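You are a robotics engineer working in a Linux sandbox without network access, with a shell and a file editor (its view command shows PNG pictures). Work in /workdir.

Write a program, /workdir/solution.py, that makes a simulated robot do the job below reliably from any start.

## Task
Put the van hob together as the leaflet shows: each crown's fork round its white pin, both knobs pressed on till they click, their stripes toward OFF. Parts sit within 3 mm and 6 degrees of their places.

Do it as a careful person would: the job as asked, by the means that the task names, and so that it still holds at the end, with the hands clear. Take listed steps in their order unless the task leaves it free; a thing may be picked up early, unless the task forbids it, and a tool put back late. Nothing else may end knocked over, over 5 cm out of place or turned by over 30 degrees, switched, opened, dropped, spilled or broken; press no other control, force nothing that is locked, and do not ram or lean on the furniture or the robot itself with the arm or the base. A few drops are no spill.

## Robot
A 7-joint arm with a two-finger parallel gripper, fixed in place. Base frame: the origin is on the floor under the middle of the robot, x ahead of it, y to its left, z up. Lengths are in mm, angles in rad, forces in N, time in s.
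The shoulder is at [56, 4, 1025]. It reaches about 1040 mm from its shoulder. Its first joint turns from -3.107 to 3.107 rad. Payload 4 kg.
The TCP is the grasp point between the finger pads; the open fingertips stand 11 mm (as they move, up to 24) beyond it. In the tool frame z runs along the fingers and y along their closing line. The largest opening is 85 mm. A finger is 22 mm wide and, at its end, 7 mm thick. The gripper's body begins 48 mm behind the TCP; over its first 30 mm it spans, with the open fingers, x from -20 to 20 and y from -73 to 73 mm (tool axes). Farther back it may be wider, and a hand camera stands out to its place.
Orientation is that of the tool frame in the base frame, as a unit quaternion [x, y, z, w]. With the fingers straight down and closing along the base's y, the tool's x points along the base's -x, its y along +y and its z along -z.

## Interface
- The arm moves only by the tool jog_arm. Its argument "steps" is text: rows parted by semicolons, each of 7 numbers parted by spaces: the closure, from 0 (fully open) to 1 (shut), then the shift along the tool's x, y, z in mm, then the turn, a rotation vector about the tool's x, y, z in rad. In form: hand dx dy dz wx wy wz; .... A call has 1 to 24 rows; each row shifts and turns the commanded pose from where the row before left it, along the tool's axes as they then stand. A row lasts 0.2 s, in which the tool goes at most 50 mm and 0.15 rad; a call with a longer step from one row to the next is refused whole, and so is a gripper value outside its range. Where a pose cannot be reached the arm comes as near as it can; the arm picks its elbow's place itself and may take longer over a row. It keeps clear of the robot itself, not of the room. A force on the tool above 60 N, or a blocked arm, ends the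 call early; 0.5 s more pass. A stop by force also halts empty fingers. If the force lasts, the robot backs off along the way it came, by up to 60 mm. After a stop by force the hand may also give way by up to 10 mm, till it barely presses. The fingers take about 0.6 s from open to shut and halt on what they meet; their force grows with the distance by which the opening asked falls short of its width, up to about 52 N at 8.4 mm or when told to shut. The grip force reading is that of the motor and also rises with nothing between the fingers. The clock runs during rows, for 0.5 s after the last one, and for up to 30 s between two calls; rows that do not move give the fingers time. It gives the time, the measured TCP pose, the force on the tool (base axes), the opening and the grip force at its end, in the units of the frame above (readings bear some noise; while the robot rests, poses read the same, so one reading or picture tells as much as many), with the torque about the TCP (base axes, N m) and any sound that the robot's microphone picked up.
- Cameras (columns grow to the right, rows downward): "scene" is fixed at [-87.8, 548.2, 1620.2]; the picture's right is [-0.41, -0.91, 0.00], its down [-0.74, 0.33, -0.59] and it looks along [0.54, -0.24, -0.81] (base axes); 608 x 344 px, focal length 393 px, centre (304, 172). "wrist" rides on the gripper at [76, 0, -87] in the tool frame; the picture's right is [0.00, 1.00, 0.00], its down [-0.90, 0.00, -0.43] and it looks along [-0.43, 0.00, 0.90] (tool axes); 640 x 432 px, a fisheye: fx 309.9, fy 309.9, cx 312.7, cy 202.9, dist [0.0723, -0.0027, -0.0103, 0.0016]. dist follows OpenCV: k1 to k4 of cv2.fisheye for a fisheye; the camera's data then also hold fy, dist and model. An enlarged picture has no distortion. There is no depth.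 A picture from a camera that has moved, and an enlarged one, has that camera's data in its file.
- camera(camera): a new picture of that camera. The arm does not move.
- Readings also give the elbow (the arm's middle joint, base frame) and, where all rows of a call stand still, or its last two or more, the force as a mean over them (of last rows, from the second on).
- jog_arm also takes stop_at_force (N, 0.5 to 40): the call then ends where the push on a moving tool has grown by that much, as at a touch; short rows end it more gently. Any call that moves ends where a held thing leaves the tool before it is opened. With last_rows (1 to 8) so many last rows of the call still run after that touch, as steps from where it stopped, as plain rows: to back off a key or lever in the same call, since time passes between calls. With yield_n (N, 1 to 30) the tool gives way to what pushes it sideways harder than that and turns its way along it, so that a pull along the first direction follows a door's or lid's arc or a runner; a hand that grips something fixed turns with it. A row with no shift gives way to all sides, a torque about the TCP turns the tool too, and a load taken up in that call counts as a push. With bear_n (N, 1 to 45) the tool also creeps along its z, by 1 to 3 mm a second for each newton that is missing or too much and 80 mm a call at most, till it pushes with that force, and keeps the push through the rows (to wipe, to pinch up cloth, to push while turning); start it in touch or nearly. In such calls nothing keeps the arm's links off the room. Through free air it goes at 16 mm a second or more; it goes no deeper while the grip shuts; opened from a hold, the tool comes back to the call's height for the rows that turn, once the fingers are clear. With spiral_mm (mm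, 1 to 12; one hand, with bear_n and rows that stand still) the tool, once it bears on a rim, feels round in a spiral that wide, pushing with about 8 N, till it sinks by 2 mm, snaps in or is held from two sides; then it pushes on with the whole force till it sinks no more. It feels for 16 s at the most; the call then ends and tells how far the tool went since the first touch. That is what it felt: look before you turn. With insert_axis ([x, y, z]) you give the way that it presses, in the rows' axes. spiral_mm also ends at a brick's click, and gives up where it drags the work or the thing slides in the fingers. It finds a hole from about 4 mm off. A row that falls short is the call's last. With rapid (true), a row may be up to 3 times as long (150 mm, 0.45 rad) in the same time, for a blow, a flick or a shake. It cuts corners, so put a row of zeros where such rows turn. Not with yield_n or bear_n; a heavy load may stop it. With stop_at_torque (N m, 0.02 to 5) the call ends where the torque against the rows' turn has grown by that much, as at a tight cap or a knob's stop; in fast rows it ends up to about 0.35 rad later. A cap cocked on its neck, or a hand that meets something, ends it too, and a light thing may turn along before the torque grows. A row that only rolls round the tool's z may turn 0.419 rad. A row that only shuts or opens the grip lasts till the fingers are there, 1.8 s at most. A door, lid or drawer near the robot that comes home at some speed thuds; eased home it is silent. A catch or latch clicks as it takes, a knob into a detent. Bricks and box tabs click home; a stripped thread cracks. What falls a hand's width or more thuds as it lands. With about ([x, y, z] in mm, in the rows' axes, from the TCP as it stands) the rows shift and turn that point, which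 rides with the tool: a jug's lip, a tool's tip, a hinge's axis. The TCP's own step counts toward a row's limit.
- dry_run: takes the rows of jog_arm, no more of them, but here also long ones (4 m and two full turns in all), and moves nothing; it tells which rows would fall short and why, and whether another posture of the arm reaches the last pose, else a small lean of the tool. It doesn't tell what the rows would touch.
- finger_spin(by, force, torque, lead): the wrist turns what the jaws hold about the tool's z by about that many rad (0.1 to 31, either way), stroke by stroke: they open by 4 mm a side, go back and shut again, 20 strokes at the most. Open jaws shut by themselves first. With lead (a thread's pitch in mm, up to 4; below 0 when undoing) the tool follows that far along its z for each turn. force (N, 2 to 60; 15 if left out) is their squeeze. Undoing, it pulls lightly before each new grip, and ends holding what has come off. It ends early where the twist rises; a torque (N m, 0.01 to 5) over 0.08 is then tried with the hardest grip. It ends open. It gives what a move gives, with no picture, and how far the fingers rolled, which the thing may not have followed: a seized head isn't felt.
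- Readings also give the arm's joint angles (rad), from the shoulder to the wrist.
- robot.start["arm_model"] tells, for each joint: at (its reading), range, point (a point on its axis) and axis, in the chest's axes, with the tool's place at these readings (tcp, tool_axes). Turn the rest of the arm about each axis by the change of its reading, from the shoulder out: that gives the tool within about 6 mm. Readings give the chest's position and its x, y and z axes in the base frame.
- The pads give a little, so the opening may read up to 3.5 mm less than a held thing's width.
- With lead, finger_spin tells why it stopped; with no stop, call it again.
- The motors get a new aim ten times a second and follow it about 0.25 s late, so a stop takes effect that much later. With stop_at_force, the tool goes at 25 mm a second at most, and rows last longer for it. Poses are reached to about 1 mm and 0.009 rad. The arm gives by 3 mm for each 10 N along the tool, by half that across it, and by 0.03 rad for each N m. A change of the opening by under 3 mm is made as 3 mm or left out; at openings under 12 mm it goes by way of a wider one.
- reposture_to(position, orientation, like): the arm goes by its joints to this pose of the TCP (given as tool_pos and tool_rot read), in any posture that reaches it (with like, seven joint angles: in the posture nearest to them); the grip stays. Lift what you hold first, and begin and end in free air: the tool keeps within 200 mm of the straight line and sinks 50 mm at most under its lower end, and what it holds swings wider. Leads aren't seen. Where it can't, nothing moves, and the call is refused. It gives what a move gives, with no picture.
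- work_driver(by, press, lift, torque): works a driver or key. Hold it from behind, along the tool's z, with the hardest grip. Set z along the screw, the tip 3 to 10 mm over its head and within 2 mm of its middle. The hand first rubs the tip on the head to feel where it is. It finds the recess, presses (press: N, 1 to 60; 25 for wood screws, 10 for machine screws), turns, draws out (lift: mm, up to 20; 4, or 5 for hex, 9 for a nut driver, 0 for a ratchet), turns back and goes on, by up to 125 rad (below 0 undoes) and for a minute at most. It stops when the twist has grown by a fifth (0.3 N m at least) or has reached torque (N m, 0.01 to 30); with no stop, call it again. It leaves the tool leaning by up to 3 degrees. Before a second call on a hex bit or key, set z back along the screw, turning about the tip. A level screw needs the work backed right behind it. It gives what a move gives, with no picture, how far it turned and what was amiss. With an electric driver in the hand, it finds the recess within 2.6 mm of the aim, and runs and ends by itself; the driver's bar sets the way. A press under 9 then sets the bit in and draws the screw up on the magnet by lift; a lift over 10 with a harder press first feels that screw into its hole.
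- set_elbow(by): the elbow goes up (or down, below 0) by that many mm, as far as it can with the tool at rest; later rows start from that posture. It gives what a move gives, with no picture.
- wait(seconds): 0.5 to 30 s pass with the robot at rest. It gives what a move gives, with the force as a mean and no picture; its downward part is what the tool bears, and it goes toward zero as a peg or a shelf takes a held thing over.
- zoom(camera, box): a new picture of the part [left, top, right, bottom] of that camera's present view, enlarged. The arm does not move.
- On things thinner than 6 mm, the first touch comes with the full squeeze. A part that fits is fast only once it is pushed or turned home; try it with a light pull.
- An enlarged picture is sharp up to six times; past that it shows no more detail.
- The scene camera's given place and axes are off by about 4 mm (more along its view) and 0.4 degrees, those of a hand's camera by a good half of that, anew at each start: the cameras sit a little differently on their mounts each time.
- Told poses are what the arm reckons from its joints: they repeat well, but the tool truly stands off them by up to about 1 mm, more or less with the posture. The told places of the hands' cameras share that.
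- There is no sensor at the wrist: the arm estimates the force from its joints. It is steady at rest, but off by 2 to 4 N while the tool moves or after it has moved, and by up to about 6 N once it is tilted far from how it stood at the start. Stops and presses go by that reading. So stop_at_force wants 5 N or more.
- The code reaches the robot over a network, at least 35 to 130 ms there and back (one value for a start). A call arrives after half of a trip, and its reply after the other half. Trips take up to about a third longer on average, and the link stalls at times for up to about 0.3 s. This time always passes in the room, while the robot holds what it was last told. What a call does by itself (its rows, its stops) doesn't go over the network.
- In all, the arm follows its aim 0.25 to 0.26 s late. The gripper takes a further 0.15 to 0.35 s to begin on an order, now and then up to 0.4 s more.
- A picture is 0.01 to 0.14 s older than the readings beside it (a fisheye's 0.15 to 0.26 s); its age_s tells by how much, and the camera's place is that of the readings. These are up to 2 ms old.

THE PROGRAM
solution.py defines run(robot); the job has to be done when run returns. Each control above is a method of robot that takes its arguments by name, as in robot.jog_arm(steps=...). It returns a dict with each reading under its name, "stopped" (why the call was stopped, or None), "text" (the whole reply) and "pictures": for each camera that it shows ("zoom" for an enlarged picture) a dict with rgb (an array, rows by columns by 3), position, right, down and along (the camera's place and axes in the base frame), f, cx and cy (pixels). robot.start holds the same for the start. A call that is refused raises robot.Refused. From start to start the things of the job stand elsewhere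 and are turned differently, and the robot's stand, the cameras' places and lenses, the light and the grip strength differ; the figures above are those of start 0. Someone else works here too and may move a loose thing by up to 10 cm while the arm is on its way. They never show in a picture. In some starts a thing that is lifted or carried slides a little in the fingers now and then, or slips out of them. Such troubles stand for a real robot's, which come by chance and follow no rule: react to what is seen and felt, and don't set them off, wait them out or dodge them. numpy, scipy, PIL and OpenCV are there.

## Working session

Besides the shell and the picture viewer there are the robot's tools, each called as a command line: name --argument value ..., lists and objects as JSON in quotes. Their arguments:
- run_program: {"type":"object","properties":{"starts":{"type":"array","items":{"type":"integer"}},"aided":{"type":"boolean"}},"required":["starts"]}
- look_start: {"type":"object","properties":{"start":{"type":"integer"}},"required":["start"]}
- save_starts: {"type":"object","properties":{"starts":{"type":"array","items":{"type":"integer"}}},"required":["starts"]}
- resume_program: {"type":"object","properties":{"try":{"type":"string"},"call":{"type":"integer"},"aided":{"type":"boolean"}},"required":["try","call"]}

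Start 0 reads:
time_s: 0.0
tool_pos: [441.1, -39.1, 1040.4]
tool_rot: [0.0, 1.0, 0.0, 0.0]
force: [0.0, 0.0, 0.0]
moment: [0.0, 0.0, 0.0]
finger_gap: 85.1
finger_force: 0.1
joint angles: [-2.342, -0.71, -1.426, 1.634, -0.703, 1.616, -2.22]
elbow: [247.0, 208.1, 1340.0]
chest position: [0.0, -0.2, 1024.8]
chest axes: [[1.0, 0.0002, 0.0], [-0.0002, 1.0, 0.0], [0.0, 0.0, 1.0]]
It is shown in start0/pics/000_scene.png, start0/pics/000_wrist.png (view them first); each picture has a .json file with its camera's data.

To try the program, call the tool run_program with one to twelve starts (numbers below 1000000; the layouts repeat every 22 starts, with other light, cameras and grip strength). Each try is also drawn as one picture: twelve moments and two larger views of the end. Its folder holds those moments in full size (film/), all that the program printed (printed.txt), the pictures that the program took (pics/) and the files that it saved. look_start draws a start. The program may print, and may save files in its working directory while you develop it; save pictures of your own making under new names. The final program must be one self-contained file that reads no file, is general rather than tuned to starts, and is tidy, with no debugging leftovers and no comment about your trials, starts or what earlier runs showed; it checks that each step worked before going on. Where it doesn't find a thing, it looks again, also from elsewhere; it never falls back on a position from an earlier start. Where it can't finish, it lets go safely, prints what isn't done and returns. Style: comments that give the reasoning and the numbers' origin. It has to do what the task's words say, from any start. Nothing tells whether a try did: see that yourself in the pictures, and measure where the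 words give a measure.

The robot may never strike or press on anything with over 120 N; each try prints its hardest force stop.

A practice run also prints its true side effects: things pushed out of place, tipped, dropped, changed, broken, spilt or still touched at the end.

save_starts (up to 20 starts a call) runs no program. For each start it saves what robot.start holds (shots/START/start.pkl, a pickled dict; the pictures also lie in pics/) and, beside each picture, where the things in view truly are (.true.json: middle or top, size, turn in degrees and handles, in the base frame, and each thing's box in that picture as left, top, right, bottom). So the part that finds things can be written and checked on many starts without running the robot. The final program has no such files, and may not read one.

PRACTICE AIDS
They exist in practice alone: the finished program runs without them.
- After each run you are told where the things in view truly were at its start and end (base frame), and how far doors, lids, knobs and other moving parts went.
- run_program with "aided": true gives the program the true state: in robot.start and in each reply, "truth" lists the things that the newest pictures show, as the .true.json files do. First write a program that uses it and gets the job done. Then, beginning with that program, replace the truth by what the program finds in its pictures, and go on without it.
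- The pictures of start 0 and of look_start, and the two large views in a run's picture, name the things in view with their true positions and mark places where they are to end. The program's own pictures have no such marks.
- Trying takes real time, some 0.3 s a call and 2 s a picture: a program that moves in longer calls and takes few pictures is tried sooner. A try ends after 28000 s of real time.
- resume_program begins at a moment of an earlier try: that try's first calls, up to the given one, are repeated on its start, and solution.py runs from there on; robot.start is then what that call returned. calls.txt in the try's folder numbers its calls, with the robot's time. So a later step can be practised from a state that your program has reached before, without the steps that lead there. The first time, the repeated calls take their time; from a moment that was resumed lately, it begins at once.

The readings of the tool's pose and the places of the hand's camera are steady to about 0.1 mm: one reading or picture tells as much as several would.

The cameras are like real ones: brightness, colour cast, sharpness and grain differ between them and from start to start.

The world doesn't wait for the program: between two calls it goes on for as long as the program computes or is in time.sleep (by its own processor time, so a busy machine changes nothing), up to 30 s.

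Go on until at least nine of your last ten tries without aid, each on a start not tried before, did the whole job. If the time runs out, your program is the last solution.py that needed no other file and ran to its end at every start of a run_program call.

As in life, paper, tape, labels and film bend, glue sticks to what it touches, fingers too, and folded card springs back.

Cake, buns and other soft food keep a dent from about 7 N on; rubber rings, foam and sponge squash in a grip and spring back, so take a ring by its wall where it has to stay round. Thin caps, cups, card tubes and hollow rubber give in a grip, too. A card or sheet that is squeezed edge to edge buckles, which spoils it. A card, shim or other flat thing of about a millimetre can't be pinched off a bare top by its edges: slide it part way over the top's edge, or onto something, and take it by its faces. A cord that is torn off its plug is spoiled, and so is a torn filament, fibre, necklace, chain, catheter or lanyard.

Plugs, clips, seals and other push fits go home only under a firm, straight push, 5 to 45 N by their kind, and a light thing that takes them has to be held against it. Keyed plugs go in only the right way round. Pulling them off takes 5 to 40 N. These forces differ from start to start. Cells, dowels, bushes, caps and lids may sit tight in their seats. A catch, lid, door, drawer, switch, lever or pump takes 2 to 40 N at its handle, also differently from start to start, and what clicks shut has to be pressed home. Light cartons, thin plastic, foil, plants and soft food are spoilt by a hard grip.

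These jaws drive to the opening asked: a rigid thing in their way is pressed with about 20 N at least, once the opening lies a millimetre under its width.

```bash
cd /workdir; ls -laR . | head -50; cat start0/pics/*.json
```

```text
.:
total 16
drwxr-xr-x  4 agent agent 4096 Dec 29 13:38 .
drwxr-xr-x 22 root  root  4096 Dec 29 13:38 ..
drwxr-xr-x  2 agent agent 4096 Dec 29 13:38 pics
drwxr-xr-x  3 agent agent 4096 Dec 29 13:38 start0

./pics:
total 8
drwxr-xr-x 2 agent agent 4096 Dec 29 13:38 .
drwxr-xr-x 4 agent agent 4096 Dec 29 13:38 ..

./start0:
total 12
drwxr-xr-x 3 agent agent 4096 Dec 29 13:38 .
drwxr-xr-x 4 agent agent 4096 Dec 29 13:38 ..
drwxr-xr-x 2 agent agent 4096 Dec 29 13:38 pics

./start0/pics:
total 752
drwxr-xr-x 2 agent agent   4096 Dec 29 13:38 .
drwxr-xr-x 3 agent agent   4096 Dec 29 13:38 ..
-rw-r--r-- 1 agent agent    196 Jan  1  1970 000_scene.json
-rw-r--r-- 1 agent agent 370978 Jan  1  1970 000_scene.png
-rw-r--r-- 1 agent agent    270 Jan  1  1970 000_wrist.json
-rw-r--r-- 1 agent agent 377401 Jan  1  1970 000_wrist.png
{"position": [-87.8, 548.2, 1620.2], "right": [-0.4134, -0.9105, 0.0], "down": [-0.7358, 0.3341, -0.5891], "along": [0.5364, -0.2436, -0.8081], "f": 393.4, "cx": 304.0, "cy": 172.0, "age_s": 0.06}{"position": [365.5, -39.6, 1128.1], "right": [0.0009, 1.0, -0.0002], "down": [0.903, -0.0007, 0.4298], "along": [0.4298, -0.0006, -0.903], "f": 309.9, "cx": 312.7, "cy": 202.9, "fy": 309.9, "dist": [0.0723, -0.0027, -0.0103, 0.0016], "model": "fisheye", "age_s": 0.237}
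```

View /workdir/start0/pics/000_scene.png

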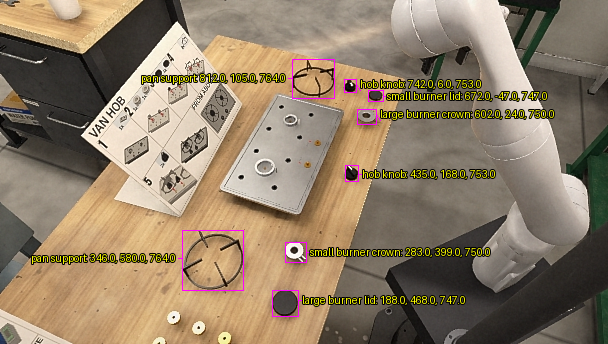

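View /workdir/start0/pics/000_wrist.png

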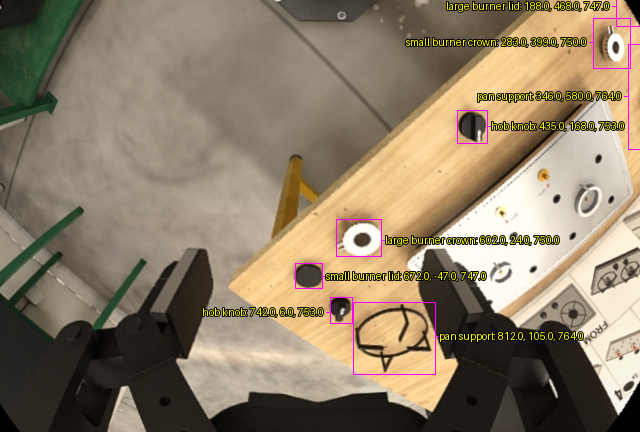

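save_starts --starts '[0,1,2,3,4,5,6,7,8,9,10,11,12,13,14,15,16,17,18,19]'

```text
shots/0: start.pkl, pics/000_scene.true.json, pics/000_wrist.true.json
shots/1: start.pkl, pics/000_scene.true.json, pics/000_wrist.true.json
shots/2: start.pkl, pics/000_scene.true.json, pics/000_wrist.true.json
shots/3: start.pkl, pics/000_scene.true.json, pics/000_wrist.true.json
shots/4: start.pkl, pics/000_scene.true.json, pics/000_wrist.true.json
shots/5: start.pkl, pics/000_scene.true.json, pics/000_wrist.true.json
shots/6: start.pkl, pics/000_scene.true.json, pics/000_wrist.true.json
shots/7: start.pkl, pics/000_scene.true.json, pics/000_wrist.true.json
shots/8: start.pkl, pics/000_scene.true.json, pics/000_wrist.true.json
shots/9: start.pkl, pics/000_scene.true.json, pics/000_wrist.true.json
shots/10: start.pkl, pics/000_scene.true.json, pics/000_wrist.true.json
shots/11: start.pkl, pics/000_scene.true.json, pics/000_wrist.true.json
shots/12: start.pkl, pics/000_scene.true.json, pics/000_wrist.true.json
shots/13: start.pkl, pics/000_scene.true.json, pics/000_wrist.true.json
shots/14: start.pkl, pics/000_scene.true.json, pics/000_wrist.true.json
shots/15: start.pkl, pics/000_scene.true.json, pics/000_wrist.true.json
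shots/16: start.pkl, pics/000_scene.true.json, pics/000_wrist.true.json
shots/17: start.pkl, pics/000_scene.true.json, pics/000_wrist.true.json
shots/18: start.pkl, pics/000_scene.true.json, pics/000_wrist.true.json
shots/19: start.pkl, pics/000_scene.true.json, pics/000_wrist.true.json
```

```bash
cd /workdir; cat > solution.py <<'EOF'
def run(robot):
    s = robot.start
    for k, v in s.items():
        if k != 'pictures':
            print(k, ':', v)
    r = robot.zoom(camera='scene', box=[80, 15, 250, 220])
    print(r['text'])
    r = robot.zoom(camera='scene', box=[90, 90, 190, 170])
    r = robot.zoom(camera='scene', box=[140, 20, 240, 120])
    r = robot.zoom(camera='scene', box=[120, 130, 220, 220])
    r = robot.zoom(camera='scene', box=[150, 70, 250, 170])
    r = robot.zoom(camera='scene', box=[210, 90, 350, 220])
    print({k:(v if k!='rgb' else v.shape) for k,v in r['pictures']['zoom'].items()})
EOF
nproc; free -g; python -c "import cv2, numpy, scipy; print(cv2.__version__, numpy.__version__, scipy.__version__)"; python --version; pip list 2>/dev/null
```

```text
2
               total        used        free      shared  buff/cache   available
Mem:               3           0           3           0           0           3
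Swap:              0           0           0
4.12.0 2.3.5 1.16.1
Python 3.13.15
```

run_program --starts '[0]' --aided true

```text
start 0: the program ran to its end; ended at 1 s after 6 calls; force stops 0; side effects: none; picture: runs/002_start0/film.png
truly, at the start (base frame, mm): large burner crown middle [602.0, 24.0, 750.0], turned 28.0 degrees; large burner lid middle [188.0, 468.0, 747.0], turned -75.0 degrees; small burner crown middle [283.0, 399.0, 750.0], turned -70.0 degrees; small burner lid middle [672.0, -47.0, 747.0], turned -128.0 degrees; pan support middle [346.0, 580.0, 764.0], turned -128.0 degrees; pan support middle [812.0, 105.0, 764.0], turned 37.0 degrees; hob knob middle [435.0, 168.0, 753.0], turned -82.0 degrees; hob knob middle [742.0, 6.0, 753.0], turned 80.0 degrees
truly, at the end (base frame, mm): large burner crown middle [602.0, 24.0, 750.0], turned 28.0 degrees; large burner lid middle [188.0, 468.0, 747.0], turned -75.0 degrees; small burner crown middle [283.0, 399.0, 750.0], turned -70.0 degrees; small burner lid middle [672.0, -47.0, 747.0], turned -128.0 degrees; pan support middle [346.0, 580.0, 764.0], turned -128.0 degrees; pan support middle [812.0, 105.0, 764.0], turned 37.0 degrees; hob knob middle [435.0, 168.0, 753.0], turned -82.0 degrees; hob knob middle [742.0, 6.0, 753.0], turned 80.0 degrees
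ment : [0.0, 0.0, 0.0]
finger_gap : 85.1
finger_force : 0.1
joint angles : [-2.342, -0.71, -1.426, 1.634, -0.703, 1.616, -2.22]
elbow : [247.0, 208.1, 1340.0]
chest position : [0.0, -0.2, 1024.8]
chest axes : [[1.0, 0.0002, 0.0], [-0.0002, 1.0, 0.0], [0.0, 0.0, 1.0]]
truth : [{'name': 'large burner crown', 'centre': [602.0, 24.0, 750.0], 'size': [54.0, 65.0, 20.0], 'yaw': 28.0, 'tilt': 0, 'foot_top_z': [740.0, 760.0]}, {'name': 'large burner lid', 'centre': [188.0, 468.0, 747.0], 'size': [56.0, 56.0, 14.0], 'yaw': -75.0, 'tilt': 0, 'foot_top_z': [740.0, 754.0]}, {'name': 'small burner crown', 'centre': [283.0, 399.0, 750.0], 'size': [42.0, 53.0, 20.0], 'yaw': -70.0, 'tilt': 0, 'foot_top_z': [740.0, 760.0]}, {'name': 'small burner lid', 'centre': [672.0, -47.0, 747.0], 'size': [44.0, 44.0, 14.0], 'yaw': -128.0, 'tilt': 0, 'foot_top_z': [740.0, 754.0]}, {'name': 'pan support', 'centre': [346.0, 580.0, 764.0], 'size': [136.0, 136.0, 49.0], 'yaw': -128.0, 'tilt': 0, 'foot_top_z': [740.0, 789.0]}, {'name': 'pan support', 'centre': [812.0, 105.0, 764.0], 'size': [136.0, 136.0, 49.0], 'yaw': 37.0, 'tilt': 0, 'foot_top_z': [740.0, 789.0]}, {'name': 'hob knob', 'centre': [435.0, 168.0, 753.0], 'size': [36.0, 36.0, 26.0], 'yaw': -82.0, 'tilt': 0, 'foot_top_z': [740.0, 766.0]}, {'name': 'hob knob', 'centre': [742.0, 6.0, 753.0], 'size': [36.0, 36.0, 26.0], 'yaw': 80.0, 'tilt': 0, 'foot_top_z': [740.0, 766.0]}]
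arm_model : {'at': [-2.34171, -0.71087, -1.42628, 1.63415, -0.70267, 1.61635, -2.21988], 'range': [[-3.05433, 3.05433], [-2.19911, 2.19911], [-3.05433, 3.05433], [0.03491, 2.53073], [-3.05433, 3.05433], [-2.04204, 2.04204], [-3.05433, 3.05433]], 'point': [[60.0, 0.0, -128.4], [56.1, 3.7, 0.0], [147.2, 106.6, 159.4], [246.9, 207.9, 314.7], [376.7, 44.8, 320.2], [440.8, -39.4, 325.0], [440.9, -39.3, 157.6]], 'axis': [[0.0, 0.0, 1.0], [0.7172, -0.6968, 0.0], [-0.4547, -0.468, -0.7578], [0.6258, 0.4376, -0.6457], [-0.6037, 0.7959, -0.0458], [0.7967, 0.6043, -0.0001], [-0.0001, 0.0002, 1.0]], 'slides': [False, False, False, False, False, False, False], 'tcp': [440.9, -39.4, 15.5], 'tool_axes': [[-1.0, 0.0002, -0.0001], [0.0002, 1.0, -0.0002], [0.0001, -0.0002, -1.0]]}
1.68 times; it has an f, cx and cy of its own
{'position': array([ -87.8,  548.2, 1620.2]), 'right': array([-0.4134, -0.9105,  0.    ]), 'down': array([-0.7358,  0.3341, -0.5891]), 'along': array([ 0.5364, -0.2436, -0.8081]), 'f': 1041.1, 'cx': 367.5, 'cy': 217.0, 'age_s': 0.064, 'rgb': (344, 608, 3)}
```

```bash
cd /workdir; ls -R runs | head -50; cat runs/002_start0/printed.txt | head -30; cat runs/002_start0/calls.txt; cat shots/0/pics/000_scene.true.json
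```

```text
runs:
002_start0

runs/002_start0:
calls.txt
film
film.png
pics
printed.txt
solution.py

runs/002_start0/film:
00_0s.png
01_0s.png
02_0s.png
03_0s.png
04_0s.png
05_0s.png
06_1s.png
07_1s.png
08_1s.png
09_1s.png
10_1s.png
11_1s.png

runs/002_start0/pics:
000_scene.json
000_scene.png
000_wrist.json
000_wrist.png
001_zoom.json
001_zoom.png
002_zoom.json
002_zoom.png
003_zoom.json
003_zoom.png
004_zoom.json
004_zoom.png
005_zoom.json
005_zoom.png
006_zoom.json
006_zoom.png
stopped : None
text : time_s: 0.0
tool_pos: [441.1, -39.1, 1040.4]
tool_rot: [0.0, 1.0, 0.0, 0.0]
force: [0.0, 0.0, 0.0]
moment: [0.0, 0.0, 0.0]
finger_gap: 85.1
finger_force: 0.1
joint angles: [-2.342, -0.71, -1.426, 1.634, -0.703, 1.616, -2.22]
elbow: [247.0, 208.1, 1340.0]
chest position: [0.0, -0.2, 1024.8]
chest axes: [[1.0, 0.0002, 0.0], [-0.0002, 1.0, 0.0], [0.0, 0.0, 1.0]]
time_s : 0.0
tool_pos : [441.1, -39.1, 1040.4]
tool_rot : [0.0, 1.0, 0.0, 0.0]
force : [0.0, 0.0, 0.0]
moment : [0.0, 0.0, 0.0]
finger_gap : 85.1
finger_force : 0.1
joint angles : [-2.342, -0.71, -1.426, 1.634, -0.703, 1.616, -2.22]
elbow : [247.0, 208.1, 1340.0]
chest position : [0.0, -0.2, 1024.8]
chest axes : [[1.0, 0.0002, 0.0], [-0.0002, 1.0, 0.0], [0.0, 0.0, 1.0]]
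truth : [{'name': 'large burner crown', 'centre': [602.0, 24.0, 750.0], 'size': [54.0, 65.0, 20.0], 'yaw': 28.0, 'tilt': 0, 'foot_top_z': [740.0, 760.0]}, {'name': 'large burner lid', 'centre': [188.0, 468.0, 747.0], 'size': [56.0, 56.0, 14.0], 'yaw': -75.0, 'tilt': 0, 'foot_top_z': [740.0, 754.0]}, {'name': 'small burner crown', 'centre': [283.0, 399.0, 750.0], 'size': [42.0, 53.0, 20.0], 'yaw': -70.0, 'tilt': 0, 'foot_top_z': [740.0, 760.0]}, {'name': 'small burner lid', 'centre': [672.0, -47.0, 747.0], 'size': [44.0, 44.0, 14.0], 'yaw': -128.0, 'tilt': 0, 'foot_top_z': [740.0, 754.0]}, {'name': 'pan support', 'centre': [346.0, 580.0, 764.0], 'size': [136.0, 136.0, 49.0], 'yaw': -128.0, 'tilt': 0, 'foot_top_z': [740.0, 789.0]}, {'name': 'pan support', 'centre': [812.0, 105.0, 764.0], 'size': [136.0, 136.0, 49.0], 'yaw': 37.0, 'tilt': 0, 'foot_top_z': [740.0, 789.0]}, {'name': 'hob knob', 'centre': [435.0, 168.0, 753.0], 'size': [36.0, 36.0, 26.0], 'yaw': -82.0, 'tilt': 0, 'foot_top_z': [740.0, 766.0]}, {'name': 'hob knob', 'centre': [742.0, 6.0, 753.0], 'size': [36.0, 36.0, 26.0], 'yaw': 80.0, 'tilt': 0, 'foot_top_z': [740.0, 766.0]}]
arm_model : {'at': [-2.34171, -0.71087, -1.42628, 1.63415, -0.70267, 1.61635, -2.21988], 'range': [[-3.05433, 3.05433], [-2.19911, 2.19911], [-3.05433, 3.05433], [0.03491, 2.53073], [-3.05433, 3.05433], [-2.04204, 2.04204], [-3.05433, 3.05433]], 'point': [[60.0, 0.0, -128.4], [56.1, 3.7, 0.0], [147.2, 106.6, 159.4], [246.9, 207.9, 314.7], [376.7, 44.8, 320.2], [440.8, -39.4, 325.0], [440.9, -39.3, 157.6]], 'axis': [[0.0, 0.0, 1.0], [0.7172, -0.6968, 0.0], [-0.4547, -0.468, -0.7578], [0.6258, 0.4376, -0.6457], [-0.6037, 0.7959, -0.0458], [0.7967, 0.6043, -0.0001], [-0.0001, 0.0002, 1.0]], 'slides': [False, False, False, False, False, False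, False], 'tcp': [440.9, -39.4, 15.5], 'tool_axes': [[-1.0, 0.0002, -0.0001], [0.0002, 1.0, -0.0002], [0.0001, -0.0002, -1.0]]}
1.68 times; it has an f, cx and cy of its own
{'position': array([ -87.8,  548.2, 1620.2]), 'right': array([-0.4134, -0.9105,  0.    ]), 'down': array([-0.7358,  0.3341, -0.5891]), 'along': array([ 0.5364, -0.2436, -0.8081]), 'f': 1041.1, 'cx': 367.5, 'cy': 217.0, 'age_s': 0.064, 'rgb': (344, 608, 3)}
1 0.1 s zoom
2 0.2 s zoom
3 0.3 s zoom
4 0.4 s zoom
5 0.5 s zoom
6 0.5 s zoom
{"time_s": 0.0, "things": [{"name": "large burner crown", "centre": [602.0, 24.0, 750.0], "size": [54.0, 65.0, 20.0], "yaw": 28.0, "tilt": 0, "foot_top_z": [740.0, 760.0], "box": [357, 109, 376, 124]}, {"name": "large burner lid", "centre": [188.0, 468.0, 747.0], "size": [56.0, 56.0, 14.0], "yaw": -75.0, "tilt": 0, "foot_top_z": [740.0, 754.0], "box": [272, 290, 298, 316]}, {"name": "small burner crown", "centre": [283.0, 399.0, 750.0], "size": [42.0, 53.0, 20.0], "yaw": -70.0, "tilt": 0, "foot_top_z": [740.0, 760.0], "box": [285, 242, 306, 262]}, {"name": "small burner lid", "centre": [672.0, -47.0, 747.0], "size": [44.0, 44.0, 14.0], "yaw": -128.0, "tilt": 0, "foot_top_z": [740.0, 754.0], "box": [368, 90, 383, 101]}, {"name": "pan support", "centre": [346.0, 580.0, 764.0], "size": [136.0, 136.0, 49.0], "yaw": -128.0, "tilt": 0, "foot_top_z": [740.0, 789.0], "box": [182, 230, 243, 290]}, {"name": "pan support", "centre": [812.0, 105.0, 764.0], "size": [136.0, 136.0, 49.0], "yaw": 37.0, "tilt": 0, "foot_top_z": [740.0, 789.0], "box": [292, 59, 334, 98]}, {"name": "hob knob", "centre": [435.0, 168.0, 753.0], "size": [36.0, 36.0, 26.0], "yaw": -82.0, "tilt": 0, "foot_top_z": [740.0, 766.0], "box": [345, 165, 358, 181]}, {"name": "hob knob", "centre": [742.0, 6.0, 753.0], "size":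 [36.0, 36.0, 26.0], "yaw": 80.0, "tilt": 0, "foot_top_z": [740.0, 766.0], "box": [344, 79, 356, 92]}]}
```

View /workdir/runs/002_start0/film.png

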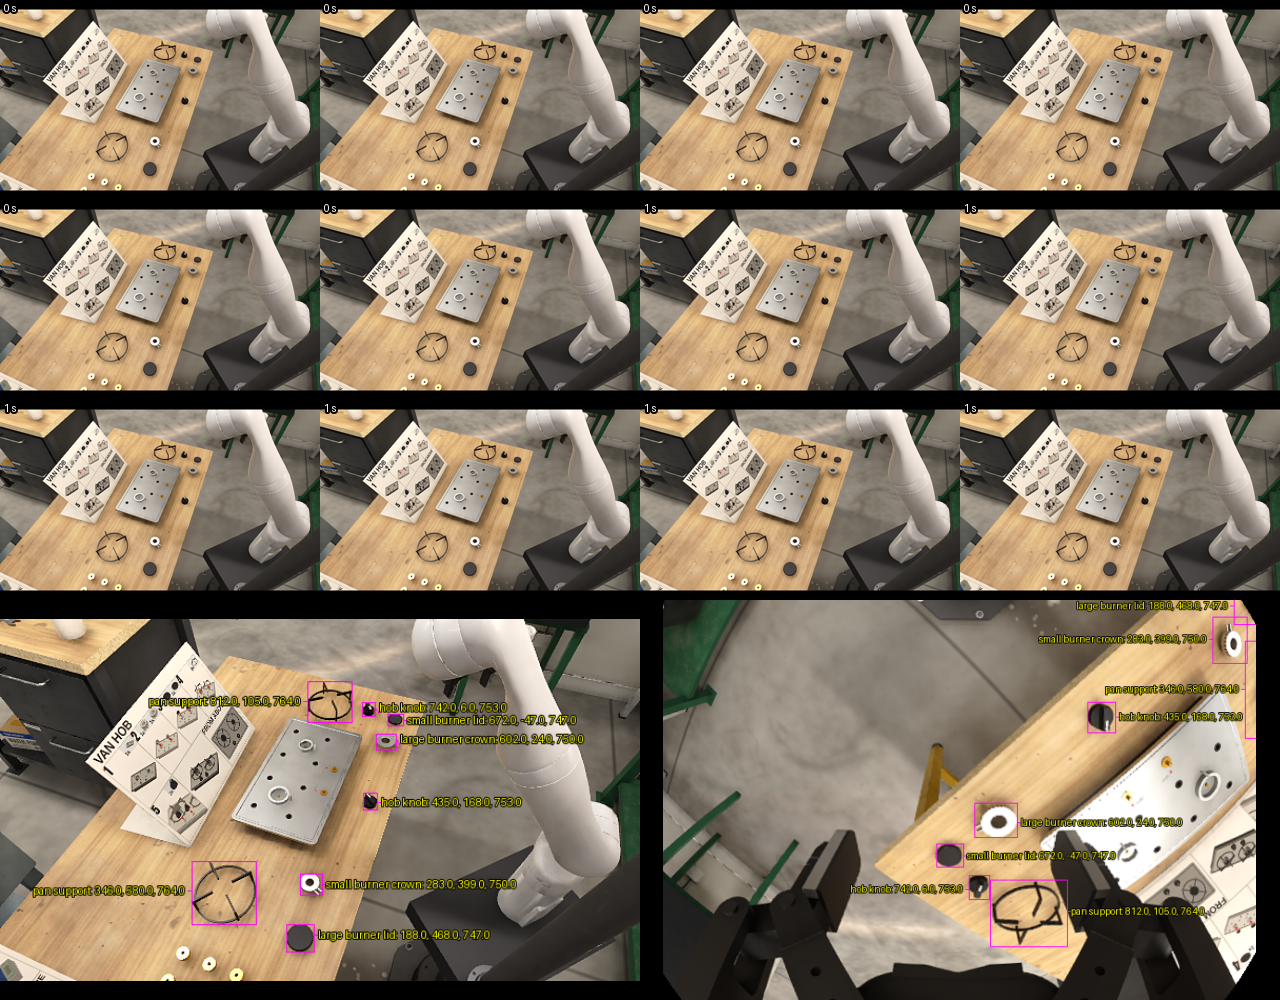

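```bash
cd /workdir; python -c "
from PIL import Image
import glob
fs=sorted(glob.glob('runs/002_start0/pics/00[1-6]_zoom.png'))
ims=[Image.open(f) for f in fs]
print([i.size for i in ims])
W=Image.new('RGB',(608*2,344*3))
for k,i in enumerate(ims): W.paste(i,((k%2)*608,(k//2)*344))
W.save('pics/z.png')
ims=[Image.open(f'shots/{k}/pics/000_scene.png') for k in range(20)]
for p in range(2):
  W=Image.new('RGB',(608*3,344*4))
  for k,i in enumerate(ims[p*10:p*10+10]): W.paste(i,((k%3)*608,(k//3)*344))
  W.save(f'pics/s{p}.png')
"
```

```text
[(608, 344), (608, 344), (608, 344), (608, 344), (608, 344), (608, 344)]
```

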